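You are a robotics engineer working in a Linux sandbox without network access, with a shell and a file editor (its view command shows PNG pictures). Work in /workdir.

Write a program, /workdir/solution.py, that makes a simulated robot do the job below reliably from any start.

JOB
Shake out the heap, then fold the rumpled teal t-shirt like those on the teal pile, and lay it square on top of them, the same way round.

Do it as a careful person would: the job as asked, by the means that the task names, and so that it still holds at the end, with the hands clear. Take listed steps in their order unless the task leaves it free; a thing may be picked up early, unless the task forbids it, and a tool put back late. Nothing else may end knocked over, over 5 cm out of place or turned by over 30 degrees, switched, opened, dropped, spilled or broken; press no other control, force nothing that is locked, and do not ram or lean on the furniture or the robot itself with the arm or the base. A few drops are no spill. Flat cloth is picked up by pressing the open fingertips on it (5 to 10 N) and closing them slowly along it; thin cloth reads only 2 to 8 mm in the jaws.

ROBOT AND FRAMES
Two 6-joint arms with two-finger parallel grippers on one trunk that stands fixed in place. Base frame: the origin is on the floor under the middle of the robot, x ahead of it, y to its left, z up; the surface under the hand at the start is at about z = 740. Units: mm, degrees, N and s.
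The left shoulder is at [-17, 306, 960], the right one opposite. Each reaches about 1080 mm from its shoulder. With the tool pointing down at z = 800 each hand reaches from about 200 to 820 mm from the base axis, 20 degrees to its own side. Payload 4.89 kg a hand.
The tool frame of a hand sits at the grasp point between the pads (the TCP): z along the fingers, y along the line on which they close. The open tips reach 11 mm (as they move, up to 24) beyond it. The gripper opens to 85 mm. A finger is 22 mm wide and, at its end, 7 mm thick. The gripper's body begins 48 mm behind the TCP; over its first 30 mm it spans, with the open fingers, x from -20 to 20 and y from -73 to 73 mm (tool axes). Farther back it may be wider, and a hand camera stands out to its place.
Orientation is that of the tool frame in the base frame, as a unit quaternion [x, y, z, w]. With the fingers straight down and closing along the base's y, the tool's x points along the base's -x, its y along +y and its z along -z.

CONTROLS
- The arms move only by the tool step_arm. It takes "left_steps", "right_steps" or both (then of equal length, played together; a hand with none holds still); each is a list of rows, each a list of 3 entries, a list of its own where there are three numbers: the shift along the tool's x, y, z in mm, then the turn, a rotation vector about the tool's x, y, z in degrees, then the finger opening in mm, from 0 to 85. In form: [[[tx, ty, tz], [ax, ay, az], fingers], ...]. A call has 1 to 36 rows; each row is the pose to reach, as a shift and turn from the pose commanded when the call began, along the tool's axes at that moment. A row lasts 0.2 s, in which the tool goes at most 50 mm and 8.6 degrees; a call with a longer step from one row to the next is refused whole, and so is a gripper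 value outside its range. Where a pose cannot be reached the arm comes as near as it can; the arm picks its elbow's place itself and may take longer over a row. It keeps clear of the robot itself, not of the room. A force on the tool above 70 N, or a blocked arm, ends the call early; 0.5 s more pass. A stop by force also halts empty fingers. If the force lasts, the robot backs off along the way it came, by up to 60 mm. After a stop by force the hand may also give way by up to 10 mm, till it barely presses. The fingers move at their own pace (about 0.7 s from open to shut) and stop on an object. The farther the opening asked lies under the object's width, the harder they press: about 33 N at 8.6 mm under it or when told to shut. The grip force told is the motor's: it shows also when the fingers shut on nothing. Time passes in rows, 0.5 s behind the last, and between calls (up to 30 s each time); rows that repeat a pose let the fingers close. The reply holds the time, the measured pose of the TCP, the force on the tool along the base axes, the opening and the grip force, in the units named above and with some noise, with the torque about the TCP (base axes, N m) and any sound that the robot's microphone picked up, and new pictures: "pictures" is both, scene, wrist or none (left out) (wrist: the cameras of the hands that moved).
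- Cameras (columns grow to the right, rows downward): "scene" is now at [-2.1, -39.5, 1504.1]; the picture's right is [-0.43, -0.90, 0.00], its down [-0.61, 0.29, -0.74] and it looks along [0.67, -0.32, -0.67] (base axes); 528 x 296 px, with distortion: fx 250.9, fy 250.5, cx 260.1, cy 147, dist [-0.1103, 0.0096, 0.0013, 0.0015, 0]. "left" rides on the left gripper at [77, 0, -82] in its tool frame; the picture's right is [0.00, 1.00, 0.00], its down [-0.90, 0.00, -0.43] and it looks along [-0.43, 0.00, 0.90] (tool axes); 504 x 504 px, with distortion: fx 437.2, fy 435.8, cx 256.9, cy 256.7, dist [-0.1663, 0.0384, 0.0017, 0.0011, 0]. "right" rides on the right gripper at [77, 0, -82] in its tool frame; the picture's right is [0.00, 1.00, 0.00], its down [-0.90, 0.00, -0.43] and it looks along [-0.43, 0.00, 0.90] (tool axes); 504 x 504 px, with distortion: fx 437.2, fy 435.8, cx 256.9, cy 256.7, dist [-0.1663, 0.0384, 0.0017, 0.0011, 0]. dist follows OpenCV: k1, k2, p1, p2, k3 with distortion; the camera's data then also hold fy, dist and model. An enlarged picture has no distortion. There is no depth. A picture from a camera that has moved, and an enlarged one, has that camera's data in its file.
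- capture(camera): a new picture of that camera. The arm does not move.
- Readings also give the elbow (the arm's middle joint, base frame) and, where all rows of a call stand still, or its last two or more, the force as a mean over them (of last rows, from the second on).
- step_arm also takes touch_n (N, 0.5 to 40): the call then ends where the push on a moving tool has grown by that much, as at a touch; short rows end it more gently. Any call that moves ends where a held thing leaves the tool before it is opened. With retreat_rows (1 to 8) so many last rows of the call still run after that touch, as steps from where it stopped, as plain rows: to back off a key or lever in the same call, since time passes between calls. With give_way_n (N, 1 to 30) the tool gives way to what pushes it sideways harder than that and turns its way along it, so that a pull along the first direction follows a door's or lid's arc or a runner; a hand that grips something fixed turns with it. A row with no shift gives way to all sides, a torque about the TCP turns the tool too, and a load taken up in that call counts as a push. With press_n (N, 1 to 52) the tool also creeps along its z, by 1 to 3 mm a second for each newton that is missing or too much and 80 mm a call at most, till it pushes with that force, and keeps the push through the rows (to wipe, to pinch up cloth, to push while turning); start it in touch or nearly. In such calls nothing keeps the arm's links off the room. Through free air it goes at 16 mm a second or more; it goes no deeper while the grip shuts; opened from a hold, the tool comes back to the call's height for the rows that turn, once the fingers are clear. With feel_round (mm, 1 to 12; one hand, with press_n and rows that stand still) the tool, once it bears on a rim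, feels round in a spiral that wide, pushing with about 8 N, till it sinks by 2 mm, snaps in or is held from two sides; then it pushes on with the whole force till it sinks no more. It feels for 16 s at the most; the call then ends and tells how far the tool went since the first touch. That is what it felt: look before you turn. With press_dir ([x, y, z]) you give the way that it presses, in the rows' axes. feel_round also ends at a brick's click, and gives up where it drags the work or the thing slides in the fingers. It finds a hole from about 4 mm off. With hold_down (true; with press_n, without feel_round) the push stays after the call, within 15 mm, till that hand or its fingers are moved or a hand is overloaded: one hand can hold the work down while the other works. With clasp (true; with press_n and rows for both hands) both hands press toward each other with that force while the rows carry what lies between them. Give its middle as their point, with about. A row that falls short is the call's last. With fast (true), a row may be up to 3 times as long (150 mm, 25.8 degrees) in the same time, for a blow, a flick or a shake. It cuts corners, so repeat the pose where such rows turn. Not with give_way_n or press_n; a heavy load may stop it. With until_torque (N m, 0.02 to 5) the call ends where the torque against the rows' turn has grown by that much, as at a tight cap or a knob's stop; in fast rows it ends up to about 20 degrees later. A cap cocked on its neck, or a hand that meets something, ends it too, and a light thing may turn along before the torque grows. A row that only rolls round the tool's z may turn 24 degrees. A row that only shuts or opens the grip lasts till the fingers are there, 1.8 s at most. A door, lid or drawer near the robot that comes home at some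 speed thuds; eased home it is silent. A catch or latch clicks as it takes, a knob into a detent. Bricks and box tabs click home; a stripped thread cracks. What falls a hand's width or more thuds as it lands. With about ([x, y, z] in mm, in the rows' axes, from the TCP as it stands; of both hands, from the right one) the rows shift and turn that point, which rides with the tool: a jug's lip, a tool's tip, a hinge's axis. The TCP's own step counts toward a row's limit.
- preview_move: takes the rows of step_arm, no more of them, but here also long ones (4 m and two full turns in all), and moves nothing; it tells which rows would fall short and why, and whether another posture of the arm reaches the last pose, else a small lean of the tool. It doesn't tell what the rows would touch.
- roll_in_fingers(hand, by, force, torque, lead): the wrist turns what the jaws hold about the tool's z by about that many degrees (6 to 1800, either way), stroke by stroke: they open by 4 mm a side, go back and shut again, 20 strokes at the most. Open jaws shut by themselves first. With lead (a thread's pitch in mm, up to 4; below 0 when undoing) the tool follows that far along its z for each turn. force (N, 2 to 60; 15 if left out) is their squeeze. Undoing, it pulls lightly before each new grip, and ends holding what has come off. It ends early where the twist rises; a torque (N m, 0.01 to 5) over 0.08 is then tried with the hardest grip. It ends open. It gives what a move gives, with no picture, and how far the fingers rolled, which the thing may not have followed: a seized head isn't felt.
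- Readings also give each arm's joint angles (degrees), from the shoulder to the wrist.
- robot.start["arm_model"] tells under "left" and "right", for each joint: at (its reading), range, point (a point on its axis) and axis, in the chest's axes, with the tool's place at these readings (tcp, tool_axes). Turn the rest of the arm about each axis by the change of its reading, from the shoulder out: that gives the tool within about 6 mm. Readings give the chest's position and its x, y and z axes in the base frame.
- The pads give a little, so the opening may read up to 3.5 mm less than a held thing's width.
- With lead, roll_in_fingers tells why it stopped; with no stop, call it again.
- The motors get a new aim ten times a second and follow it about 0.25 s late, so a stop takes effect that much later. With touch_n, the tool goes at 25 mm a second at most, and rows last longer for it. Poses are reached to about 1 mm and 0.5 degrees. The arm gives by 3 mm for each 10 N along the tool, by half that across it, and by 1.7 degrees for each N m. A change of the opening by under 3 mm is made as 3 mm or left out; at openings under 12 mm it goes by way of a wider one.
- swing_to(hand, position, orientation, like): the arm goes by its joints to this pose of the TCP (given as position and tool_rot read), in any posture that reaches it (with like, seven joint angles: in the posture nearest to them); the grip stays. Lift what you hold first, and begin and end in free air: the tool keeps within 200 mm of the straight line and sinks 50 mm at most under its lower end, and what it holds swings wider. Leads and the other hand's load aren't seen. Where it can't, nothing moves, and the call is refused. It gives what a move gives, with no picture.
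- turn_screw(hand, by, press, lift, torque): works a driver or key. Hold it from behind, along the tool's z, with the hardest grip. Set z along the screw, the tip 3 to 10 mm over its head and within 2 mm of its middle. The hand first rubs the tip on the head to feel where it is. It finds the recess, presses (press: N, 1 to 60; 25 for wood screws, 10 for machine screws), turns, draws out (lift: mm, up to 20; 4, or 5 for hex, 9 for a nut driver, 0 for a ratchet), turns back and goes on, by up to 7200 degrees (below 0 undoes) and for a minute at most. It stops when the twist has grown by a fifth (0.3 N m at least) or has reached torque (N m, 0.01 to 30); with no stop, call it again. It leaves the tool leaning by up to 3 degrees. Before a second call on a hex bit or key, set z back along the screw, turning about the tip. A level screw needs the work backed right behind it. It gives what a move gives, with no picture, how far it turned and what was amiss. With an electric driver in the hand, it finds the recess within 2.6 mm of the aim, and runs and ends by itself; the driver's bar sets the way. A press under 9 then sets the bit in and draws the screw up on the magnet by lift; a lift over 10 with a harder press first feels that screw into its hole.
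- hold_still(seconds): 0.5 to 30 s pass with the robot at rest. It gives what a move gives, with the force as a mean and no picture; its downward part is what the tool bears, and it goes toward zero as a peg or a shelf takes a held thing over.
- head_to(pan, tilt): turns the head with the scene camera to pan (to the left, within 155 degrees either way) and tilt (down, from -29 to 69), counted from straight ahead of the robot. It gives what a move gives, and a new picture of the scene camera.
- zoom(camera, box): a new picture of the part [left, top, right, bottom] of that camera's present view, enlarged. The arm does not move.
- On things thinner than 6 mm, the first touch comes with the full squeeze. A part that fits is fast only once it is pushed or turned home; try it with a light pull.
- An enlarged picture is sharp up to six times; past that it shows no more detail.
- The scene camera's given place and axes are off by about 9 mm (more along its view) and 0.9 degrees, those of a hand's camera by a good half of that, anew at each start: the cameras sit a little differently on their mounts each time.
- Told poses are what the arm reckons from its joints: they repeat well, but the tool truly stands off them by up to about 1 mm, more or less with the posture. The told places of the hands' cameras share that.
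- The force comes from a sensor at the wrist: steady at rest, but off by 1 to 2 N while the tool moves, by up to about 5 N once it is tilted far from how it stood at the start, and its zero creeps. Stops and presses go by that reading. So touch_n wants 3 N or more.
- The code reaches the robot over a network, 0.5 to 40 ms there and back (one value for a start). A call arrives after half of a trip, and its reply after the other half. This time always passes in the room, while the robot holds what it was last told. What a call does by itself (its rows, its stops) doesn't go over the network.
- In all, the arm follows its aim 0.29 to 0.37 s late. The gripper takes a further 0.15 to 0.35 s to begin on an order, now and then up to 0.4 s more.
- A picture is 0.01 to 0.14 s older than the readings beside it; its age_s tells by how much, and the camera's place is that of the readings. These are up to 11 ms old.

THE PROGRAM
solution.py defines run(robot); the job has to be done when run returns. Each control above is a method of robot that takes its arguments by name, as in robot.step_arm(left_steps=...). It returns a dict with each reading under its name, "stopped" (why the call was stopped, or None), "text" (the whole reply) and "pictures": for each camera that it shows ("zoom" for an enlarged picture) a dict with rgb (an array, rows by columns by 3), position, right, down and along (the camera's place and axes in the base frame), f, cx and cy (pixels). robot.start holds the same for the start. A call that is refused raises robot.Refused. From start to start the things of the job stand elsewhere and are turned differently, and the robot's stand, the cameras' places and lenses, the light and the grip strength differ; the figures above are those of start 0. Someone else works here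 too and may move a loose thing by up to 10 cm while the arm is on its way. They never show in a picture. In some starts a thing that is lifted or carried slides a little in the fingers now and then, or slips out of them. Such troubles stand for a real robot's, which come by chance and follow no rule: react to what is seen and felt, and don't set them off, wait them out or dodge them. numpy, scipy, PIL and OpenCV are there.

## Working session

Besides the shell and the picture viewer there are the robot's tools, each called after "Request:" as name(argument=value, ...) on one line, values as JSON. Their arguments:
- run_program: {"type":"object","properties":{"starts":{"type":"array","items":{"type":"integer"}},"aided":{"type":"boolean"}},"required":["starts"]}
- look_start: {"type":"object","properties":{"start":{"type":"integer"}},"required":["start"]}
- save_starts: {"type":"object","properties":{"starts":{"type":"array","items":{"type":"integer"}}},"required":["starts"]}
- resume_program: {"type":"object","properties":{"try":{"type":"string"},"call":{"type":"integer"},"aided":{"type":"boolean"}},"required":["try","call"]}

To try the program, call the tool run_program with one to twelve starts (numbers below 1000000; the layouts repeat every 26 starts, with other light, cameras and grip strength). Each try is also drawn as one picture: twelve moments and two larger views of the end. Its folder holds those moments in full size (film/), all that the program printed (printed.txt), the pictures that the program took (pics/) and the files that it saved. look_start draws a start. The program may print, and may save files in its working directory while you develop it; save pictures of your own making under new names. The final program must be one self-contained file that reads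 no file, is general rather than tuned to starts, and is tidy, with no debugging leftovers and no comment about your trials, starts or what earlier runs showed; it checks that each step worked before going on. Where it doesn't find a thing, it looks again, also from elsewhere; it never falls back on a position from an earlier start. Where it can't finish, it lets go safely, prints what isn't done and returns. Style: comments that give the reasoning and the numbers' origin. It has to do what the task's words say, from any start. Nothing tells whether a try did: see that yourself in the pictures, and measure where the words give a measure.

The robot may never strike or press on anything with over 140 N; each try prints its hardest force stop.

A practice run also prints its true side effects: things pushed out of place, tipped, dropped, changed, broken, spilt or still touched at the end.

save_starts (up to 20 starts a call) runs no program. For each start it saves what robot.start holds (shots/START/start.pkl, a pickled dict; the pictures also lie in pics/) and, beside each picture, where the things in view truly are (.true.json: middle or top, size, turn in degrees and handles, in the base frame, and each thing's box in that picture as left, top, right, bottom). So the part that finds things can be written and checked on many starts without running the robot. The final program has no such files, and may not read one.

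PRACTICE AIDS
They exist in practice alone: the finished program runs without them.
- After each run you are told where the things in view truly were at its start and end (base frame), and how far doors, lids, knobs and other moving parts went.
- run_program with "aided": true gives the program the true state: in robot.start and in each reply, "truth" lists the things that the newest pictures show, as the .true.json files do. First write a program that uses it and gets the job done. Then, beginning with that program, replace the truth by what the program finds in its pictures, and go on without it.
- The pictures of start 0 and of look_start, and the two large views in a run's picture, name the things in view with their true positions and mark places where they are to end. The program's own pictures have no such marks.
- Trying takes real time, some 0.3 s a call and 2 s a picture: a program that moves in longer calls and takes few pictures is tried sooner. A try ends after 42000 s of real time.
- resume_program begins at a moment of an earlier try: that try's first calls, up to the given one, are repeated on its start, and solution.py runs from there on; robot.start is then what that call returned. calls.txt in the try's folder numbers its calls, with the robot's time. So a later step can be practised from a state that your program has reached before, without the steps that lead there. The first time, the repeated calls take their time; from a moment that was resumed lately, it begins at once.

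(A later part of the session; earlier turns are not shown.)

```bash
cd /workdir; cat dev/p1*.py
```

```text
"""Shake out a rumpled t-shirt, fold it like those on the pile and lay it on top of them.

Plan
  1. Take the heap by two corners, pull it taut, shake it and lay it down: the hem comes free.
  2. Take the hem and lay the shirt out face up, its collar away from the robot.
  3. For each side, lift the line of the fold till the side hangs free, and lay it back down
     on top of that side. This leaves a strip as wide as the pile, the sleeves underneath.
  4. Lift the strip where it is to be folded across, so that it hangs double, and draw it onto
     the pile with the collar half uppermost.
  5. Square it up, smooth it, and measure it against the pile; if it is not neat, begin again.
Every step ends with a look, and what is seen decides the next step; so a slip or a shirt that
someone has moved only costs a repeat. Units: mm, degrees, N; base frame.
"""
import cv2
import numpy as np
from scipy.ndimage import gaussian_filter1d, maximum_filter1d, minimum_filter1d
from scipy.optimize import least_squares
from scipy.spatial.transform import Rotation as Rot

HANDS = ('left', 'right')
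SIDE = {'left': 1, 'right': -1}          # sign of y on each hand's side
UP = np.array([0.0, 0.0, 1.0])

# The work place, measured in the scene camera's picture: a table in the corner of a room.
TABLE = 740.0
TABLE_AREA = (190, 890, -890, 590)       # x from, x to (back wall), y from, y to (left wall)

# The garment, measured lying flat.
SHIRT_WIDTH = 316.0
SHIRT_LENGTH = 428.0                     # hem to collar
ARMPIT = 255.0                           # from the hem
CUFF_SPAN = 480.0                        # with the sleeves spread; pulled taut they span 510
COLLAR_TIPS = 106                        # between the two ends of the collar, its highest points
PRINT_MIDDLE = 290.0                     # from the hem; the print covers some 3500 square mm
OPEN_SIDE = 0.44 * SHIRT_WIDTH           # a side that reaches farther from the axis is not yet folded
SHIRT_AREA = 140e3                       # of its outline, in square mm


class Setback(Exception):
    """A step did not work; the shirt has to be looked at afresh."""


def unit(degrees):
    return np.array([np.cos(np.radians(degrees)), np.sin(np.radians(degrees))])


def bearing(v):
    return float(np.degrees(np.arctan2(v[1], v[0])))


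def wrap(degrees):
    return (degrees + 180) % 360 - 180


def leftward(v):
    return np.array([-v[1], v[0]])


# ------------------------------------------------------------------------------------ seeing

class Camera:
    """One picture with its lens and its pose, corrected by the mount's error if that is known."""

    def __init__(self, pic, mount=None, clear_rows=None):
        self.rgb = pic['rgb']
        self.lens = np.array([[pic['f'], 0, pic['cx']], [0, pic.get('fy', pic['f']), pic['cy']], [0, 0, 1]])
        self.dist = np.array(pic.get('dist', [0] * 5), float)
        self.axes = np.array([pic['right'], pic['down'], pic['along']], float).T
        self.place = np.array(pic['position'], float)
        self.rows = clear_rows or len(self.rgb)      # below these, a hand camera sees its fingers
        if mount is not None:
            self.place = self.place + self.axes @ mount[:3]
            self.axes = self.axes @ Rot.from_rotvec(mount[3:], degrees=True).as_matrix()

    def pixels(self, points):
        """Columns and rows of base points; off the picture for those behind or far aside."""
        q = (points - self.place) @ self.axes
        x, y = q[..., 0] / np.maximum(q[..., 2], 1), q[..., 1] / np.maximum(q[..., 2], 1)
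        k1, k2, p1, p2, _ = self.dist
        r2 = x * x + y * y
        gain = 1 + k1 * r2 + k2 * r2 * r2
        u = self.lens[0, 2] + self.lens[0, 0] * (x * gain + 2 * p1 * x * y + p2 * (r2 + 2 * x * x))
        v = self.lens[1, 2] + self.lens[1, 1] * (y * gain + 2 * p2 * x * y + p1 * (r2 + 2 * y * y))
        return np.where(r2 < 2.5, u, -9).astype(np.float32), np.where(r2 < 2.5, v, -9).astype(np.float32)

    def slopes(self, pixels):
        """Right and down per unit of depth for these pixels, free of distortion."""
        return cv2.undistortPoints(np.asarray(pixels, float).reshape(-1, 1, 2), self.lens, self.dist)[:, 0]

    def behind(self, points, z):
        """Where the lines of sight through these points meet the level z."""
        d = points - self.place
        return (self.place + d * (z - self.place[2]) / d[..., 2:])[..., :2]


def tealness(rgb):
    """Green over red, which shade hardly changes: 0.3 to 0.45 on the cloth, about 0 on the table."""
    rgb = rgb.astype(np.float32)
    return (rgb[..., 1] - rgb[..., 0]) / (rgb[..., 1] + rgb[..., 0] + 10)


TEAL = 0.14                              # under half way: the cloth pales at its rounded edges

# Innermost and topmost point of either open fingertip in a hand camera's axes, from the gripper's size.
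FINGERTIPS = np.array([[-43.3, 36, 120.6], [-46, 21.2, 112.4], [43.3, 36, 120.6], [46, 21.2, 112.4]])
MOUNT_PLAY = np.array([3, 3, 5, 0.35, 0.35, 0.35])   # how far off a hand camera is said to sit
PIXEL = 0.0023                           # one pixel of a hand camera as a slope


def see_fingertips(pic):
    """The slopes at which the open fingertips show, and the rows above them; None if unclear."""
    cam = Camera(pic)
    rgb = cv2.GaussianBlur(cam.rgb, (0, 0), 0.8)
    if (tealness(rgb[290:420]) > TEAL).mean() > 0.01:    # the cloth's dark folds would pass for fingers
        return None
    light = rgb.max(axis=2)
    dark = light < 0.5 * np.median(light[200:290])
    dark[:290] = False                   # the tips show at about row 335, give or take 35
    labels = cv2.connectedComponents(cv2.morphologyEx(dark.astype(np.uint8), cv2.MORPH_OPEN, np.ones((5, 5))))[1]
    seen, top = [], len(rgb)
    for side, corner in ((-1, labels[440:, :60]), (1, labels[440:, -60:])):
        if not corner.any():
            return None
        rows, cols = np.nonzero(labels == np.bincount(corner[corner > 0]).argmax())
        slopes = cam.slopes(np.c_[cols, rows])
        seen += [side * np.sort(side * slopes[:, 0])[7], np.sort(slopes[:, 1])[5]]
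        top = min(top, rows.min())
    return np.array(seen), int(top) - 6


def mount_misfit(mount, seen):
    """How badly a mount error (shift, turn) explains the fingertips, and how unlikely it is."""
    q = (FINGERTIPS - mount[:3]) @ Rot.from_rotvec(mount[3:], degrees=True).as_matrix()
    expected = np.array([q[0, 0], q[1, 1], q[2, 0], q[3, 1]]) / q[:, 2]
    return np.r_[(expected - seen) / (1.5 * PIXEL), mount / MOUNT_PLAY]


class Shape:
    """A patch of teal seen from above: its outline (anticlockwise, a point each mm) and its print."""

    def __init__(self, outline, print_points, whole, cut):
        self.outline = outline
        self.print = print_points        # one point for each square mm of the white print
        self.whole = whole               # False if it runs out of the pictures
        self.cut = cut                   # for each point: the pile or a picture's edge ends the patch here
        moments = cv2.moments(outline.astype(np.float32))
        self.area = moments['m00']
        self.middle = np.array([moments['m10'], moments['m01']]) / self.area

    def bend(self, reach):
        """At each point: the inner angle between chords of that reach, and the way inward."""
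        ahead = np.roll(self.outline, -reach, axis=0) - self.outline
        back = np.roll(self.outline, reach, axis=0) - self.outline
        start = np.degrees(np.arctan2(ahead[:, 1], ahead[:, 0]))
        inner = (np.degrees(np.arctan2(back[:, 1], back[:, 0])) - start) % 360
        return inner, wrap(start + inner / 2)

    def corners(self, widest=130):
        """Corners as dicts: index, place, way inward, angle, and angle at the very tip."""
        inner, inward = self.bend(22)
        tip, _ = self.bend(7)
        both = inner + tip
        best = np.min([np.roll(both, k) for k in range(-20, 21)], axis=0)
        return [dict(index=i, place=self.outline[i], inward=inward[i], angle=inner[i], tip=tip[i])
                for i in np.nonzero((both == best) & (inner < widest) & ~maximum_filter1d(self.cut, 9, mode='wrap'))[0]]


def top_view(cams, area, z, hide=None):
    """A map of area = (x from, to, y from, to) at the level z, a pixel to the mm, and what of it was seen.

    Each spot is read from the camera that looks down on it most steeply. hide lists the corners
    of something solid, the pile, whose picture is blacked out.
    """
    xs, ys = np.arange(area[0], area[1], dtype=np.float32), np.arange(area[2], area[3], dtype=np.float32)
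    grid = np.dstack([*np.meshgrid(xs, ys), np.full((len(ys), len(xs)), z, np.float32)])
    rgb, steepest = np.zeros(grid.shape, np.float32), np.zeros(grid.shape[:2])
    for cam in cams:
        u, v = cam.pixels(grid)
        steep = (cam.place[2] - z) / np.linalg.norm(grid - cam.place, axis=2)
        use = (u > 1) & (u < cam.rgb.shape[1] - 2) & (v > 1) & (v < cam.rows - 2) & (steep > steepest)
        view = cv2.GaussianBlur(cv2.remap(cam.rgb, u, v, cv2.INTER_LINEAR, borderMode=cv2.BORDER_REPLICATE), (0, 0), 1)
        if hide is not None:
            cv2.fillConvexPoly(view, cv2.convexHull((cam.behind(hide, z) - [xs[0], ys[0]]).astype(np.int32)), (0, 0, 0))
        rgb[use], steepest[use] = view[use], steep[use]
    return rgb, steepest > 0


def shapes(cams, area, z, hide=None, least=2500):
    """The teal patches in a top view that cover at least so many square mm, the largest first."""
    rgb, seen = top_view(cams, area, z, hide)
    teal, light = tealness(rgb), rgb[..., 0]
    blue = (rgb[..., 2] - rgb[..., 1]) / (rgb[..., 2] + rgb[..., 1] + 1)
    origin = np.array([area[0], area[2]], float)
    unseen = cv2.erode(seen.astype(np.uint8), np.ones((5, 5)), borderValue=0) == 0
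    blank = cv2.dilate((rgb.max(axis=2) == 0).astype(np.uint8), np.ones((7, 7))) > 0
    mask = cv2.morphologyEx((teal > TEAL).astype(np.uint8), cv2.MORPH_OPEN, np.ones((3, 3)))
    # Where the print runs over an edge, its lines (up to 10 mm wide) must not notch the outline.
    mask = cv2.morphologyEx(mask, cv2.MORPH_CLOSE, cv2.getStructuringElement(cv2.MORPH_ELLIPSE, (15, 15)))
    found = []
    for contour in cv2.findContours(mask, cv2.RETR_EXTERNAL, cv2.CHAIN_APPROX_NONE)[0]:
        if cv2.contourArea(contour) < least:
            continue
        inside = cv2.drawContours(np.zeros_like(mask), [contour], 0, 1, -1) > 0
        if np.median((teal - blue)[inside]) < 0.18:  # the cloth gives 0.23 or more, the robot's blue caps 0.15 at most
            continue
        points = contour[:, 0].astype(float)
        if cv2.contourArea(contour, oriented=True) < 0:
            points = points[::-1]
        points = np.mean([np.roll(points, k, axis=0) for k in range(-2, 3)], axis=0)
        run = np.r_[0, np.cumsum(np.linalg.norm(np.diff(points, axis=0), axis=1))]
        outline = np.c_[[np.interp(np.arange(run[-1]), run, points[:, k]) for k in (0, 1)]].T + origin
        white = inside & (teal < TEAL) & (light > 2 * np.median(light[inside]))
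        white &= cv2.erode(inside.astype(np.uint8), np.ones((7, 7))) > 0
        cut = blank[tuple(np.round(outline - origin).astype(int).T[::-1])]
        found.append(Shape(outline, np.argwhere(white)[:, ::-1] + origin, not (inside & unseen).any(), cut))
    return sorted(found, key=lambda shape: -shape.area)


def shift_of(shape, cam, xy, z, hide, reach=20):
    """How far the shape's outline near xy lies from where it was, as a close view shows it.

    Also gives the part of the view that even then does not match. Along a straight edge nothing
    can be told, so a shift costs a little.
    """
    x, y = np.round(xy).astype(int)
    rgb, seen = top_view([cam], (x - 90, x + 91, y - 90, y + 91), z, hide)
    now = np.where(tealness(rgb) > TEAL, 1, -1) * seen
    then = np.full((181 + 2 * reach,) * 2, -1, np.float32)
    cv2.fillPoly(then, [np.round(shape.outline - [x - 90 - reach, y - 90 - reach]).astype(np.int32)], 1)
    wrong = (seen.sum() - cv2.matchTemplate(then, now.astype(np.float32), cv2.TM_CCORR)) / 2
    shifts = reach - np.indices(wrong.shape)[::-1].reshape(2, -1).T
    best = np.argmin(wrong.ravel() + 1.5 * (shifts ** 2).sum(axis=1))
    return shifts[best].astype(float), wrong.ravel()[best] / max(seen.sum(), 1)


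def around(xy, half):
    """The part of the table within half a side of xy (a little more where cloth stands up before a wall)."""
    return (int(max(xy[0] - half, TABLE_AREA[0] - 20)), int(min(xy[0] + half, TABLE_AREA[1] + 40)),
            int(max(xy[1] - half, TABLE_AREA[2])), int(min(xy[1] + half, TABLE_AREA[3] + 20)))


class Frame:
    """Axes on the table that lie along a garment: (s, w) = toward the collar, to the left of that."""

    def __init__(self, origin, along):
        self.origin = np.asarray(origin, float)
        self.along = along / np.linalg.norm(along)
        self.across = leftward(self.along)

    def of(self, xy):
        return (np.asarray(xy) - self.origin) @ np.c_[self.along, self.across]

    def at(self, s, w):
        return self.origin + s * self.along + w * self.across


def line_fit(points):
    """Slope and offset of w over s, fitted once more without the worst fifth (puckers, stray corners)."""
    fit = np.polyfit(*points.T, 1)
    off = np.abs(np.polyval(fit, points[:, 0]) - points[:, 1])
    return np.polyfit(*points[off <= np.percentile(off, 80)].T, 1)


class Oblong:
    """A folded garment's outline as an oblong: a frame at its middle, its length and its width."""

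    def __init__(self, shape, along):
        frame = Frame(shape.middle, along)
        for _ in range(3):               # turn the frame till both long edges lie evenly about it
            p = frame.of(shape.outline)
            low, high = p[:, 0].min(), p[:, 0].max()
            flanks = p[(p[:, 0] > low + 25) & (p[:, 0] < high - 45)]     # the shoulders slope over 45 mm
            left, right = line_fit(flanks[flanks[:, 1] > 0]), line_fit(flanks[flanks[:, 1] < 0])
            slope, offset = (left + right) / 2
            frame = Frame(frame.at((low + high) / 2, offset), frame.along + slope * frame.across)
        p = frame.of(shape.outline)
        self.shape, self.frame = shape, frame
        self.length, self.width = np.ptp(p[:, 0]), left[1] - right[1]
        sides = np.where(p[:, 1] > 0, p[:, 1] - np.polyval(left, p[:, 0]), np.polyval(right, p[:, 0]) - p[:, 1])
        self.overhang = sides.max()      # how far anything stands out beyond the straight sides


def find_hem(shape):
    """The two corners of the hem, in the outline's order, or None.

    The hem is the one straight edge of the body's width from which two straight sides run off at
    right angles; at the top the sleeves spoil that. Folds can look much the same, so a tucked-in
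    corner is forgiven only when nearly all of the shirt shows.
    """
    if shape.area < 0.6 * SHIRT_AREA:    # hung from the cuffs, it shows three quarters
        return None
    least, narrowest = (60, 0.8) if shape.area > 0.85 * SHIRT_AREA else (45, 0.88)       # flaws in mm, part of the width
    best, corners, count = None, shape.corners(140), len(shape.outline)
    for a in corners:
        for b in corners:
            chord = b['place'] - a['place']
            width, between = np.linalg.norm(chord), (b['index'] - a['index']) % count
            if not narrowest < width / SHIRT_WIDTH < 1.12 or between > 1.25 * SHIRT_WIDTH:
                continue
            p = Frame(a['place'], chord).of(np.roll(shape.outline, -a['index'], axis=0))
            sides = p[-130], p[(between + 130) % count] - [width, 0]     # half way up to the armpits
            flaw = np.abs(p[:between, 1]).max() + sum(abs(side[0]) for side in sides) / 2 + abs(width - SHIRT_WIDTH) / 3
            if flaw < least and min(side[1] for side in sides) > 95:
                best, least = (a, b), flaw
    return best


def collar_of(shape, frame):
    """The point midway between the collar's two tips, which stand out at the far end of the frame."""
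    p = frame.of(shape.outline)
    column = np.round(p[:, 1] - p[:, 1].min()).astype(int)
    top = np.full(column.max() + 1, p[:, 0].max() - 60)
    np.maximum.at(top, column, p[:, 0])
    both = gaussian_filter1d(maximum_filter1d(top, 3), 3)
    both = (both[COLLAR_TIPS:] + both[:-COLLAR_TIPS]) / 2
    return frame.at(both.max() + 2, p[:, 1].min() + np.argmax(both) + COLLAR_TIPS / 2)


def find_pleat(shape, frame):
    """How much width a pleat takes from between the collar's two sharp tips, and w midway between them."""
    p = frame.of(shape.outline)
    collar = frame.of(collar_of(shape, frame))
    angle = shape.bend(7)[0]
    sharp = (angle < 140) & (angle == minimum_filter1d(angle, 13, mode='wrap'))
    w = p[sharp & (p[:, 0] > collar[0] - 16) & (np.abs(p[:, 1] - collar[1]) < COLLAR_TIPS / 2 + 12), 1]
    return (COLLAR_TIPS - np.ptp(w), (w.max() + w.min()) / 2) if len(w) > 1 else (0, collar[1])


def find_collar(shape):
    """A frame at the collar if that points away from the robot, with the print below it; else None."""
    if len(shape.print) < 1500:
        return None
    mark = shape.print.mean(axis=0)
    frame = Frame(mark, unit(0))
    for _ in range(3):
        collar = collar_of(shape, frame)
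        frame = Frame(collar, collar - mark)
    fits = abs(np.linalg.norm(collar - mark) - (SHIRT_LENGTH - PRINT_MIDDLE)) < 20 and abs(bearing(frame.along)) < 30
    return frame if fits else None


class Spread:
    """A shape read as the shirt with its collar away from the robot, its sides open or folded under.

    The frame starts at the middle of the hem. straight tells whether the reading fits: the shirt
    lies face up at its full length, with a straight hem.
    """

    def __init__(self, shape):
        self.shape, self.straight = shape, False
        frame = Frame(shape.middle, unit(0))
        for _ in range(3):
            p = frame.of(shape.outline)
            foot = p[:, 0].min()
            # Between the hem's corners, which may be tucked in, and the sleeves.
            body = p[(p[:, 0] > foot + 60) & (p[:, 0] < foot + 0.8 * ARMPIT)]
            if min((body[:, 1] > 0).sum(), (body[:, 1] < 0).sum()) < 50:
                return
            edges = {side: line_fit(body[side * body[:, 1] > 0]) for side in (1, -1)}
            middle = np.polyval(edges[1] + edges[-1], foot) / 2
            hem = p[(p[:, 0] < foot + 60) & (np.abs(p[:, 1] - middle) < 55)]
            if len(hem) < 50:
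                return
            hem_line = line_fit(hem[:, ::-1])
            slope = np.median([edges[1][0], edges[-1][0], -hem_line[0]])
            last, frame = frame, Frame(frame.origin, frame.along + slope * frame.across)
        collar = collar_of(shape, last)
        top, axis = last.of(collar)
        # A side that is still open lies half a width from the axis, which fixes the axis best.
        waist = foot + ARMPIT / 2
        halves = {side: side * (np.polyval(edge, waist) - axis) for side, edge in edges.items()}
        aside = [axis + side * (half - SHIRT_WIDTH / 2) for side, half in halves.items() if half > OPEN_SIDE]
        along = collar - last.at(waist, np.mean(aside)) if aside else frame.along
        self.length = top - np.polyval(hem_line, axis)
        self.frame = Frame(collar - self.length * along / np.linalg.norm(along), along)
        self.reach = {side: (side * self.frame.of(shape.outline)[:, 1]).max() for side in (1, -1)}
        mark = self.frame.of(shape.print).mean(axis=0) if len(shape.print) > 1000 else np.zeros(2)
        self.straight = (abs(self.length - SHIRT_LENGTH) < 17 and abs(bearing(along)) < 20
                         and np.linalg.norm(mark - [PRINT_MIDDLE, 0]) < 35
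                         and max(halves.values()) < 0.57 * SHIRT_WIDTH and abs(hem_line[0]) < 0.15
                         and np.abs(np.polyval(hem_line, hem[:, 1]) - hem[:, 0]).max() < 10)

    def edge(self, side, s):
        """How far from the axis a side that is folded under lies at s."""
        p = self.frame.of(self.shape.outline) * [1, side]
        return np.polyval(line_fit(p[(p[:, 1] > 0) & (np.abs(p[:, 0] - self.length / 2) < 0.4 * self.length)]), s)

    def end(self, sign, w):
        """s of the shoulder (+1) or the hem (-1) just inward of w."""
        p = self.frame.of(self.shape.outline)
        return sign * (sign * p[np.abs(p[:, 1] - 0.9 * w) < 8, 0]).max()
```

```bash
cd /workdir; cat dev/p2*.py dev/p4*.py
```

```text
# ------------------------------------------------------------------------------------ moving

TIP = 24.0                               # nearly shut, the fingers end this far beyond the TCP
SHOULDER = {'left': np.array([60.0, 420, 960]), 'right': np.array([60.0, -420, 960])}   # on the first axes
ARM_SPAN = 805.0                         # upper arm and forearm are 817 long (the arm model), less a reserve
ARM_FOLDED = 165.0                       # what they span with the elbow at the end of its range, and a reserve


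class Pose:
    """Where the fingertips are, how the hand is turned, and its opening.

    yaw is the way that the hand's camera faces (the fingers close across it); lean is the level
    way in which the fingers point, as long as they are degrees off the vertical. A pose is one
    vector, so that poses can be blended without the wrist taking a short cut over its limit.
    """

    def __init__(self, tip, yaw, lean=(0, 0), jaw=0):
        self.v = np.array([*tip, yaw, *lean, jaw], float)
        self.tip, self.lean = self.v[:3], self.v[4:6]
        self.yaw, self.jaw = self.v[3], self.v[6]

    def but(self, xy=None, z=None, yaw=None, lean=None, jaw=None):
        return Pose([*(self.tip[:2] if xy is None else xy), self.tip[2] if z is None else z],
                    self.yaw if yaw is None else yaw, self.lean if lean is None else lean,
                    self.jaw if jaw is None else jaw)

    def raised(self, by):
        return self.but(z=self.tip[2] + by)

    def toward(self, other, part):
        v = self.v + part * (other.v - self.v)
        return Pose(v[:3], v[3], v[4:6], other.jaw)

    def rot(self):
        return (Rot.from_rotvec([self.lean[1], -self.lean[0], 0], degrees=True)
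                * Rot.from_euler('z', self.yaw, degrees=True) * Rot.from_quat([0, 1, 0, 0]))

    def tcp(self):
        return self.tip - TIP * self.rot().apply(UP)


def heading(hand, xy):
    return bearing(np.asarray(xy)[:2] - SHOULDER[hand][:2])


def wrist_point(hand, pose):
    """The end of the forearm. From the arm model: the wrist's middle lies 242 mm behind the TCP,
    134 mm inward of the arm's plane and 100 mm beyond the forearm's end."""
    along = pose.rot().apply(UP)
    middle = pose.tcp() - 242 * along - SHOULDER[hand]
    turn = bearing(middle) + SIDE[hand] * np.degrees(np.arcsin(min(1, 134 / np.hypot(*middle[:2]))))
    normal = np.r_[leftward(unit(turn)), 0]
    link = np.cross(along, normal)
    end = middle - 100 * link / np.linalg.norm(link)
    return SHOULDER[hand] + end - normal * (end @ normal)


def in_reach(hand, pose):
    """True if the arm gets there with its wrist (60 mm in radius) and hand (up to 70) clear of the walls."""
    end = wrist_point(hand, pose)
    middle = pose.tcp() - 242 * pose.rot().apply(UP)
    camera = pose.tcp() + pose.rot().apply([77, 0, -82])
    return (ARM_FOLDED < np.linalg.norm(end - SHOULDER[hand]) < ARM_SPAN and np.hypot(*(middle - SHOULDER[hand])[:2]) > 255
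            and abs(pose.yaw - heading(hand, end)) < 165 and end[1] < TABLE_AREA[3] - 65
            and max(middle[0] + 65, pose.tip[0] + 50, camera[0] + 30) < TABLE_AREA[1]
            and max(middle[1] + 65, pose.tip[1] + 50, camera[1] + 30) < TABLE_AREA[3])


def uncrossed(left, right):
    """True if the arms, seen from above, keep a wrist's width apart at these places, and more than if they swapped."""
    def gap(*places):
        a, b = (np.linspace(SHOULDER[hand][:2], xy, 40) for hand, xy in zip(HANDS, places))
        return np.linalg.norm(a[:, None] - b, axis=2).min()
    return gap(left, right) > max(100, gap(right, left) - 30)


def reaching(hand, pose):
    """The pose, with the fingers pointed away from the shoulder or toward it as far as the arm's reach asks."""
    outward = unit(heading(hand, pose.tip))
    for _ in range(20):
        span = np.linalg.norm(wrist_point(hand, pose) - SHOULDER[hand])
        if span > ARM_SPAN:
            pose = pose.but(lean=pose.lean + 2 * outward)
        elif span < ARM_FOLDED or np.hypot(*(pose.tcp() - 242 * pose.rot().apply(UP) - SHOULDER[hand])[:2]) < 255:
            pose = pose.but(lean=pose.lean - 2 * outward)
    return pose


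class Arms:
    """Moves the hands through poses given in the base frame."""

    def __init__(self, robot):
        self.robot = robot
        self.reply = robot.start
        self.pose = {}
        for hand in HANDS:
            opening = self.reply[hand + '_opening']
            self.pose[hand] = self.measured(hand, heading(hand, self.reply[hand + '_position']),
                                            min(opening, 85) if opening > 15 else 0)

    def measured(self, hand, near_yaw, jaw):
        rot = Rot.from_quat(self.reply[hand + '_tool_rot'])
        along = rot.apply(UP)
        lean = np.degrees(np.arccos(np.clip(-along[2], -1, 1))) * unit(bearing(along))
        yaw = bearing((Rot.from_rotvec([-lean[1], lean[0], 0], degrees=True) * rot).apply([-1, 0, 0]))
        return Pose(self.reply[hand + '_position'] + TIP * along, near_yaw + wrap(yaw - near_yaw), lean, jaw)

    def opening(self, hand):
        return self.reply[hand + '_opening']

    def holds(self, hand):
        return self.pose[hand].jaw == 0 and self.opening(hand) > 0.5     # one ply reads 0.7 mm, empty jaws 0

    def bite(self, hand):
        """The thickness of the cloth in the jaws, which a squeeze of 33 N makes 1 mm less."""
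        return self.opening(hand) + self.reply[hand + '_grasp_force'] / 33 if self.holds(hand) else 0

    def span(self):
        return np.linalg.norm(self.pose['left'].tip - self.pose['right'].tip)

    def steps(self, hand, poses):
        """The poses as the robot takes them: shifts and turns in the hand's present axes."""
        back, tcp = self.pose[hand].rot().inv(), self.pose[hand].tcp()
        return [[back.apply(p.tcp() - tcp).tolist(), (back * p.rot()).as_rotvec(degrees=True).tolist(), float(p.jaw)] for p in poses]

    def keep_apart(self, stages):
        """Asks the robot, without moving, whether the arms stay clear of each other through these stages."""
        stages = [self.pose] + stages
        rows = {hand + '_steps': self.steps(hand, [a[hand].toward(b[hand], k / 6) for a, b in zip(stages, stages[1:]) for k in range(1, 7)])
                for hand in HANDS}
        return 'other arm' not in self.robot.preview_move(**rows)['text']

    def play(self, rows, look=False, **options):
        """Runs one pose a row for each hand given. Raises Setback if they don't get there."""
        count = len(next(iter(rows.values())))
        for first in range(0, count, 36):
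            call = dict(options, **{hand + '_steps': self.steps(hand, poses[first:first + 36]) for hand, poses in rows.items()})
            if look and first + 36 >= count:
                call['pictures'] = 'wrist'
            self.reply = self.robot.step_arm(**call)
            short = False
            for hand, poses in rows.items():
                aim = poses[first:first + 36][-1]
                jaw = self.pose[hand].jaw if self.reply['stopped'] else aim.jaw
                got = self.measured(hand, aim.yaw, jaw)
                off = np.linalg.norm(got.tip - aim.tip)
                if 'press_n' in options:             # the aim now lies deeper: 3 mm for 10 N
                    self.pose[hand] = aim.but(z=got.tip[2] - 0.3 * max(0, self.reply[hand + '_ft_force'][2]))
                else:
                    self.pose[hand] = got if self.reply['stopped'] or off > 12 else aim
                    short |= off > 12
            if self.reply['stopped'] and 'touch_n' in options:
                return
            if self.reply['stopped'] or short:
                raise Setback(self.reply['stopped'] or 'an arm fell short')

    def move(self, paths, stride=47.0, look=False, **options):
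        """Goes through each hand's poses in straight lines, the hands in step, stride mm a row at most."""
        paths = {hand: path if isinstance(path, list) else [path] for hand, path in paths.items()}
        rows, at = {hand: [] for hand in paths}, dict(self.pose)
        for goals in zip(*paths.values()):
            count = 1
            for hand, goal in zip(paths, goals):
                turn = abs(goal.yaw - at[hand].yaw), np.linalg.norm(goal.lean - at[hand].lean)
                count = max(count, np.linalg.norm(goal.tip - at[hand].tip) / stride, np.hypot(*turn) / 8)
            count = int(np.ceil(count))
            for hand, goal in zip(paths, goals):
                rows[hand] += [at[hand].toward(goal, (k + 1) / count) for k in range(count)]
                at[hand] = goal
        if look:                         # a picture may be 0.14 s old: be at rest by then
            for hand in paths:
                rows[hand].append(at[hand])
        self.play(rows, look, **options)


def run(robot):
    amiss = Job(robot).do()
    print('Not done: %s.' % amiss if amiss else 'The shirt lies folded on the pile.')
```

```bash
cd /workdir; sed -n 1,340p dev/p3*.py
```

```text
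# ------------------------------------------------------------------------------------ the job

SURVEY_HEIGHT = 350.0                    # of the tips: the cameras are then 430 up and together see the whole shirt
HOVER = 75.0                             # of the tips, for a close look before a pinch
PINCH_FORCE = 6.0                        # within the 5 to 10 N that flat cloth asks for
SMOOTH_FORCE = 3.0                       # the least that the wrist feels reliably; more would drag the plies beneath
TWO_PLIES = 3.25                         # a thinner bite has missed the back, which would buckle up inside the shirt
# A pinch gathers the cloth between the open fingertips. It has to take every ply that lies there,
# so the opening grows with their number and where no seam joins them; too wide a one leaves a pucker.
CORNER_JAW, SHOULDER_JAW, HEM_JAW, STRIP_JAW = 24.0, 30.0, 38.0, 56.0
CORNER_INSET = 13.0                      # from a right-angled corner: both open fingertips stand on cloth

# Ways of both hands along the lane, as (x, height). The cloth trails behind them.
SHAKE_AT = (560, 440)                    # the shirt, 428 long, hangs clear of the table
LAY_AWAY = ((450, 400), (470, 320), (760, 40), (800, 8))     # from the cuffs, 330 above the hem
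LAY_NEAR = ((310, 445), (330, 400), (670, 40), (715, 8))     # from the collar or a side, all within easy reach
# From the hem: a first, low pass spreads the sleeves; in the second the collar just leaves the table and unfolds.
LAY_TOWARD = ((730, 290), (560, 290), (350, 30), (650, 260), (745, 425), (745, 385), (640, 335), (360, 30), (310, 5))

# Far off points that tell the way to a corner of the shirt once it is laid down.
HUNG_LOWEST = (-3000, 0)                 # toward the robot
CUFFS_ASIDE = ((550, 3000), (550, -3000))                    # when the collar points away

# By one hand, as (x, height, from the lane toward that hand): a diagonal of the shirt is 515 long.
TRAIL = ((330, 520, -100), (345, 430, -90), (700, 40, 130), (760, 8, 160))

# Lifting a side: (inward, up) at the top. Side and sleeve, 150 mm, must hang free; for the second
# side no more than the strip's width may leave the table, or the first would fall open.
FIRST_LIFT, SECOND_LIFT = (175, 200), (152, 168)
# A fold is round, and it rolls outward by some 5 mm whenever it leaves the table. So the first is
# pinched inside the pile's edge, and the second less than the pile's width from where the first lies.
# Much less would not do: at a width of 158 mm the two flaps would meet.
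FIRST_INSET, SECOND_INSET = 11.0, 11.0
FROM_HEM, FROM_SHOULDER = 16.0, 26.0     # of those pinches: half a finger and 5 mm, and more where the shoulder slopes
STRETCH = 7.0                            # the hands part by this much, or the fold would sag and lie wavy
STRIP_SPREAD = 54.0                      # of the pinches from the strip's middle: amid the flaps, the wrists just clear
TOE_IN = 12.0                            # fingers that point inward keep the hanging flaps from swinging out
LEAST_TOE_IN = 5.0                       # parts the wrists by 40 mm, which they need close to the right shoulder
# Drawing the hanging strip onto the pile, as (way still to go, height) in parts of its hanging length.
# Its ends first dip behind the pile, whose edge bends them the right way; a deep dip would drag the pile.
DRAW = ((1.3, 0.9), (1.0, 0.75), (0.74, 0.59), (0.44, 0.39), (0.15, 0.19))
PACKET = 30.0                            # thickness of the shirt when folded
TOLERANCE, STICKING_OUT = 25.0, 15.0     # as the job has them
STRIP_TOLERANCE = 18.0                   # for its width and its collar's place; the last fold may add to either
PILE_RIM = 3.0                           # of the pile's rounded edge, which pales against the board and is not outlined
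SLACK = 10.5                             # a smooth collar, being curved, may lie this much narrower than it is
ROUNDS = 32                              # of looking and doing; the job takes eight if nothing goes wrong


class Job:
    def __init__(self, robot):
        self.robot = robot
        self.arms = Arms(robot)
        self.mount = {hand: np.zeros(6) for hand in HANDS}
        self.clear_rows = {hand: 295 for hand in HANDS}
        self.fingertips = None           # for each hand, where its camera saw them
        self.pile = None                 # an Oblong
        self.pile_top = None
        self.lane = None                 # y of the middle of the shirt when laid out
        self.tried = []                  # the names of the steps begun so far
        self.shaken = False
        self.laid_out = False            # by the hem, and not let hang since: no sleeve can be hidden beneath it
        self.aims = None                 # two points toward which the best corners to take next lie
        self.missed = []                 # the places of corners that were tried since the shirt was last lifted
        self.near_pile = False           # the shirt was last held over the pile
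        self.on_pile = False

    # ---- looking

    def hand_camera(self, hand):
        return Camera(self.arms.reply['pictures'][hand], self.mount[hand], self.clear_rows[hand])

    def pile_block(self, margin):
        """The corners of the pile, widened by a margin."""
        pile = self.pile
        return np.array([[*pile.frame.at(s * (pile.length / 2 + margin), w * (pile.width / 2 + margin)), z]
                         for s in (-1, 1) for w in (-1, 1) for z in (TABLE, self.pile_top + 3)])

    @staticmethod
    def over(xy, yaw, ahead, z):
        """The pose at height z from which xy lies so far ahead of the camera, which rides 77 mm behind the tips."""
        return Pose([*(xy - (ahead - 77) * unit(yaw)), z], yaw, jaw=CORNER_JAW)

    def stand_clear(self, hands=HANDS):
        """Hands open, high and to the sides, where neither arm hides the table from the head."""
        poses = {'left': Pose([450, 300, 1050], 0, jaw=85), 'right': Pose([450, -400, 1100], 0, jaw=85)}
        self.arms.move({hand: poses[hand] for hand in hands})

    def from_head(self, z, hide=None, wanted=lambda shape: True):
        """Teal shapes on the table as the head sees them: straight ahead, else to either side."""
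        self.stand_clear()
        for pan in (0, -35, 35):
            self.robot.head_to(pan=pan, tilt=50)
            pic = self.robot.zoom(camera='scene', box=[70, 50, 470, 275])['pictures']['zoom']
            area = (TABLE_AREA[0], TABLE_AREA[1] + 100, *TABLE_AREA[2:])
            found = [shape for shape in shapes([Camera(pic)], area, z, hide) if wanted(shape)]
            if found:
                return found
        return []

    def calibrate_hands(self):
        """A first guess at how each hand camera sits, from where it sees the open fingertips."""
        self.fingertips = {}
        for left, right in (((450, 300), (450, -40)), ((520, 250), (450, -740)), ((600, 300), (600, -40))):     # till bare table lies behind them
            self.arms.move({'left': Pose([*left, 1020], 0, jaw=85), 'right': Pose([*right, 1020], 0, jaw=85)}, look=True)
            for hand in set(HANDS) - set(self.fingertips):
                found = see_fingertips(self.arms.reply['pictures'][hand])
                fit = found and least_squares(mount_misfit, np.zeros(6), args=(found[0],))
                if fit and fit.cost < 15:
                    self.fingertips[hand], self.clear_rows[hand] = found
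                    self.mount[hand] = fit.x
            if len(self.fingertips) == 2:
                break

    def find_pile(self):
        """Finds the pile from the head, then measures it with the right hand's camera.

        Its print, seen from several sides, also gives its height and the last of the cameras' errors.
        """
        rough_top = TABLE + 45           # a board and two folded shirts; only a first guess
        printed = self.from_head(rough_top, wanted=lambda shape: len(shape.print) > 300)
        if not printed:
            raise Setback('the pile is not in sight')
        # Should the loose shirt show its print too, the pile is the more compact of the two.
        mark = max(printed, key=lambda shape: shape.area / len(shape.outline) ** 2).print.mean(axis=0)
        views = []
        for hand, yaw, ahead, height in (('right', 0, 115, 300), ('right', 90, 60, 300), ('right', 90, 170, 300), ('left', -65, 150, 235)):
            pose = self.over(mark, yaw, ahead, rough_top + height)
            if hand == 'left':
                self.arms.move({'right': Pose([430, -680, 1050], 60, jaw=CORNER_JAW), 'left': Pose([420, 50, 1020], yaw, jaw=CORNER_JAW)})
            if in_reach(hand, pose):
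                self.arms.move({hand: pose}, look=True)
                views.append((hand, self.arms.reply['pictures'][hand]))
        self.arms.move({'left': Pose([450, 100, 1000], -45, jaw=CORNER_JAW)})
        self.pile_top = self.calibrate(views, mark, rough_top)
        self.pile = self.measure_pile([Camera(pic, self.mount[hand], self.clear_rows[hand]) for hand, pic in views if hand == 'right'], mark)
        # The right sleeve is to lie 20 mm clear of the pile, the left hand to keep off the wall.
        self.lane = float(np.clip(self.pile_block(20)[:, 1].max() + CUFF_SPAN / 2, 100, 160))

    def calibrate(self, views, mark, z):
        """Fits both mounts and the print's place to all views of the print; returns its height."""
        cams = [Camera(pic, self.mount[hand], self.clear_rows[hand]) for hand, pic in views]
        x, y = mark.astype(int)
        patch = tealness(top_view(cams[:1], (x - 45, x + 46, y - 45, y + 46), z)[0])
        sights = []
        for cam, (hand, pic) in zip(cams, views):
            match = cv2.matchTemplate(tealness(top_view([cam], (x - 75, x + 76, y - 75, y + 76), z)[0]), patch, cv2.TM_CCOEFF_NORMED)
            _, quality, _, shift = cv2.minMaxLoc(cv2.resize(match, None, fx=5, fy=5, interpolation=cv2.INTER_CUBIC))
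            if quality > 0.6:
                q = (np.r_[(np.array(shift) - 2) / 5 - 30 + [x, y], z] - cam.place) @ cam.axes
                sights.append((hand, pic, q[:2] / q[2]))
        if len(sights) < 3:
            raise Setback('the print on the pile could not be followed from view to view')

        def misfit(v):
            mounts = dict(zip(HANDS, v[:12].reshape(2, 6)))
            parts = [mount_misfit(mounts[h], self.fingertips[h]) if h in self.fingertips else mounts[h] / MOUNT_PLAY for h in HANDS]
            for hand, pic, slopes in sights:
                cam = Camera(pic, mounts[hand])
                q = (v[12:] - cam.place) @ cam.axes
                parts.append((q[:2] / q[2] - slopes) / PIXEL)
            return np.concatenate(parts)

        fit = least_squares(misfit, np.r_[self.mount['left'], self.mount['right'], x, y, z])
        if fit.cost > 40:                # some 13 terms are spare, so an honest fit leaves about 7
            self.fingertips = {}         # they may have been misread, and the print alone will do
            raise Setback('the views of the pile disagree')
        self.mount = dict(zip(HANDS, fit.x[:12].reshape(2, 6)))
        return fit.x[14]

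    def measure_pile(self, cams, near):
        """The pile's outline, which its rounded edges put some 8 mm under its top."""
        found = [s for s in shapes(cams, around(near, 220), self.pile_top - 8) if s.whole and len(s.print) > 300]
        if not found:
            raise Setback('the pile is not wholly in view')
        shape = min(found, key=lambda s: np.linalg.norm(s.middle - near))
        box = cv2.boxPoints(cv2.minAreaRect(shape.outline.astype(np.float32)))
        pile = Oblong(shape, max(box[1] - box[0], box[2] - box[1], key=np.linalg.norm).astype(float))
        if pile.overhang > 25:
            raise Setback('something lies against the pile')
        # The print is on the chest, some 25 mm off the middle and away from the collar.
        return Oblong(shape, -pile.frame.along) if pile.frame.of(shape.print)[:, 0].mean() > 0 else pile

    def look_down_on_pile(self):
        """The right hand's camera plumb over the pile, where the height of an edge hardly shifts it."""
        frame = self.pile.frame
        view = Pose([*frame.at(0, 44), self.pile_top + 330], bearing(frame.across), -16 * frame.across, CORNER_JAW)
        self.arms.move({'left': Pose([450, 130, 1000], -70, jaw=CORNER_JAW), 'right': reaching('right', view)}, look=True)
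        return self.hand_camera('right')

    def survey(self, xy, z=3):
        """The shirt about xy, each half seen from above by one hand; z is the height of its edges."""
        for _ in range(2):
            xy = np.clip(xy, [400, -150], [650, 220])        # where both hands get above it
            self.arms.move({hand: reaching(hand, self.over(xy, -90 * SIDE[hand], 240, TABLE + SURVEY_HEIGHT)) for hand in HANDS}, look=True)
            found = shapes([self.hand_camera(hand) for hand in HANDS], around(xy, 340), TABLE + z, self.pile_block(8))
            if not found:
                raise Setback('the shirt is not where it was laid')
            if found[0].whole:
                break
            xy = (found[0].outline.min(axis=0) + found[0].outline.max(axis=0)) / 2
        return found[0]

    def find_shirt(self):
        """The loose shirt wherever it lies: first from the head, then from above."""
        found = self.from_head(TABLE + 25, self.pile_block(25))
        if not found:
            self.on_pile = self.near_pile            # the one place where it can't be told from the other shirts
            raise Setback('the shirt is not in sight')
        xy = found[0].middle
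        if xy[1] > -170:
            return self.survey(xy)
        # The left hand doesn't reach so far; meanwhile it comes as near as it may.
        view = reaching('right', self.over(xy, 0, 105, TABLE + 345))
        self.arms.move({'right': view, 'left': Pose([480, max(60, xy[1] + 330), 950], -55, jaw=CORNER_JAW)}, look=True)
        found = shapes([self.hand_camera('right')], around(xy, 330), TABLE + 3, self.pile_block(8))
        if not found:
            raise Setback('the shirt is not where the head saw it')
        return found[0]

    # ---- taking hold and letting go

    @staticmethod
    def pinch_pose(hand, xy, yaws, jaw):
        """The pose that sets both fingertips down at xy, leaning no more than the arm's reach asks; or None."""
        yaws = [heading(hand, xy) + wrap(yaw - heading(hand, xy)) for yaw in yaws]
        for tilt in range(0, 37, 4):
            for yaw in yaws:
                for lean in (tilt, -tilt):
                    # A leaning finger, 22 mm wide, stands on the edge that is nearer the wrist.
                    pose = Pose([*(xy + np.clip(lean / 2, -5, 5) * unit(yaw)), TABLE + 11 * np.sin(np.radians(tilt))],
                                yaw, lean * unit(yaw), jaw)
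                    if in_reach(hand, pose) and in_reach(hand, pose.raised(HOVER)):
                        return pose
        return None

    def corner_pose(self, hand, corner):
        inward = corner['inward']
        return self.pinch_pose(hand, corner['place'] + CORNER_INSET * unit(inward), (inward, inward + 180), CORNER_JAW)

    def take_corners(self, corners):
        """Pinches up a corner of the heap with each hand given, after a close look at it."""
        poses = {hand: self.corner_pose(hand, corner) for hand, corner in corners.items()}
        self.missed += [corner['place'] for corner in corners.values()]
        self.arms.move({hand: [pose.raised(130), pose.raised(HOVER)] for hand, pose in poses.items()}, look=True)   # over the heap
        for hand, corner in corners.items():
            place = corner['place']
            seen = shapes([self.hand_camera(hand)], around(place, 70), TABLE + 3, self.pile_block(8), least=400)
            near = [c['place'] - place for shape in seen for c in shape.corners(150)
                    if np.linalg.norm(c['place'] - place) < 22 and abs(wrap(c['inward'] - corner['inward'])) < 50]
            if near:
                poses[hand] = poses[hand].but(xy=poses[hand].tip[:2] + min(near, key=np.linalg.norm))
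            elif not any(np.linalg.norm(shape.outline - place, axis=1).min() < 8 for shape in seen):
                raise Setback('the heap has moved')
        self.pinch(poses, 2, least=0.5, firm=True)

    def take(self, shape, poses, thickness, firm=False):
        """Pinches a flat shape at these poses, put right by a close look."""
        if None in poses.values():
            raise Setback('the shirt lies out of reach')
        self.arms.move({hand: pose.raised(HOVER) for hand, pose in poses.items()}, look=True)
        for hand, pose in poses.items():
            shift, wrong = shift_of(shape, self.hand_camera(hand), pose.tip[:2], TABLE + thickness, self.pile_block(8))
            if wrong > 0.16 or np.abs(shift).max() > 17:     # the height of a fold alone spoils less than half as much
                raise Setback('the shirt has moved')
            poses[hand] = pose.but(xy=pose.tip[:2] + shift)
        self.pinch(poses, thickness, TWO_PLIES, firm)

    def pinch(self, poses, thickness, least, firm):
        """Sets the open fingertips on cloth of that thickness, presses, and shuts them along it.

        A hand whose bite is then thinner than least tries again with a wider opening.
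        """
        arms, todo = self.arms, dict(poses)
        for attempt in range(3):
            arms.move({hand: [pose.raised(thickness + 14), pose.raised(thickness + 1)] for hand, pose in todo.items()})
            arms.play({hand: [arms.pose[hand]] * 3 + [arms.pose[hand].but(jaw=0)] for hand in todo}, press_n=PINCH_FORCE)
            for _ in range(2 if firm else 0):        # jaws that stalled on the soft ridge bite once more
                slack = [hand for hand in todo if arms.reply[hand + '_grasp_force'] < 10]
                if slack:
                    arms.play({hand: [arms.pose[hand].but(jaw=jaw) for jaw in (max(8, arms.opening(hand) + 3.5), 0)] for hand in slack})
            todo = {hand: pose.but(jaw=pose.jaw + 6) for hand, pose in todo.items() if arms.bite(hand) < least}
            if not todo or attempt == 2 or (attempt and all(arms.holds(hand) for hand in todo)):
                break
            self.let_go(todo, max(pose.jaw for pose in todo.values()))
        self.check_hold(poses)
        self.aims, self.missed = None, []

    def check_hold(self, hands):
        for hand in hands:
            if not self.arms.holds(hand):
                raise Setback('the %s hand holds no cloth' % hand)

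    def follow(self, stages, **options):
        """Carries the cloth through these stages, each a pose for every hand that holds it."""
        self.arms.move({hand: [stage[hand] for stage in stages] for hand in stages[0]}, **options)
        self.check_hold(stages[0])

    def let_go(self, hands, jaw):
        """Opens, gives the fingers two rows to do so, and lifts them out."""
        opened = {hand: self.arms.pose[hand].but(jaw=jaw) for hand in hands}
        self.arms.move({hand: [pose, pose.raised(15), pose.raised(60)] for hand, pose in opened.items()})

    def sweep_off(self, beyond):
        """Opens and leaves by these poses beyond the fold, so that the trailing finger tips the pinched ridge over."""
        paths = {}
        for hand, goal in beyond.items():
            pose = self.arms.pose[hand].but(jaw=goal.jaw)
            paths[hand] = [pose, pose.raised(2), pose.raised(4), goal.raised(6), reaching(hand, goal.raised(60))]
        self.arms.move(paths, stride=25)

    def pair(self, x, z, span, yaw=0):
        """Both hands span apart across the lane, their cameras turned outward by yaw."""
        lean = (np.clip((x - 740) / 5, 0, 15), 0)            # keeps the wrists off the back wall
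        return {hand: reaching(hand, Pose([x, self.lane + SIDE[hand] * span / 2, TABLE + z], -yaw * SIDE[hand], lean)) for hand in HANDS}

    def trail(self, hand):
        """Lifts the shirt clear by one hand and lays it down drawn out, so that a corner lies at its far end."""
        stages = [reaching(hand, self.arms.pose[hand].but(z=TABLE + 400))] + [self.pair(x, z, 2 * y, 45)[hand] for x, z, y in TRAIL]
        self.follow([{hand: pose} for pose in stages])
        self.let_go([hand], CORNER_JAW)
        self.aims, self.laid_out, self.near_pile = (stages[-1].tip[:2], HUNG_LOWEST), False, False

    def put_down(self, gently):
        """Empties the hands and lifts them. If gently, cloth that is in the air is laid down first."""
        arms = self.arms
        keep = [hand for hand in HANDS if gently and arms.holds(hand) and arms.pose[hand].tip[2] > TABLE + 40][:1]
        free = {hand: pose.but(jaw=40) for hand, pose in arms.pose.items() if hand not in keep}
        # Up, and forward too where a shoulder would be in the way.
        arms.move({hand: [pose] * 3 + [reaching(hand, Pose(np.maximum(pose.tip, [400, -np.inf, TABLE + 220]), pose.yaw, pose.lean, pose.jaw))]
                   for hand, pose in free.items()})
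        self.stand_clear(free)
        if keep:
            self.trail(keep[0])
            self.stand_clear()

    # ---- shaking out
```

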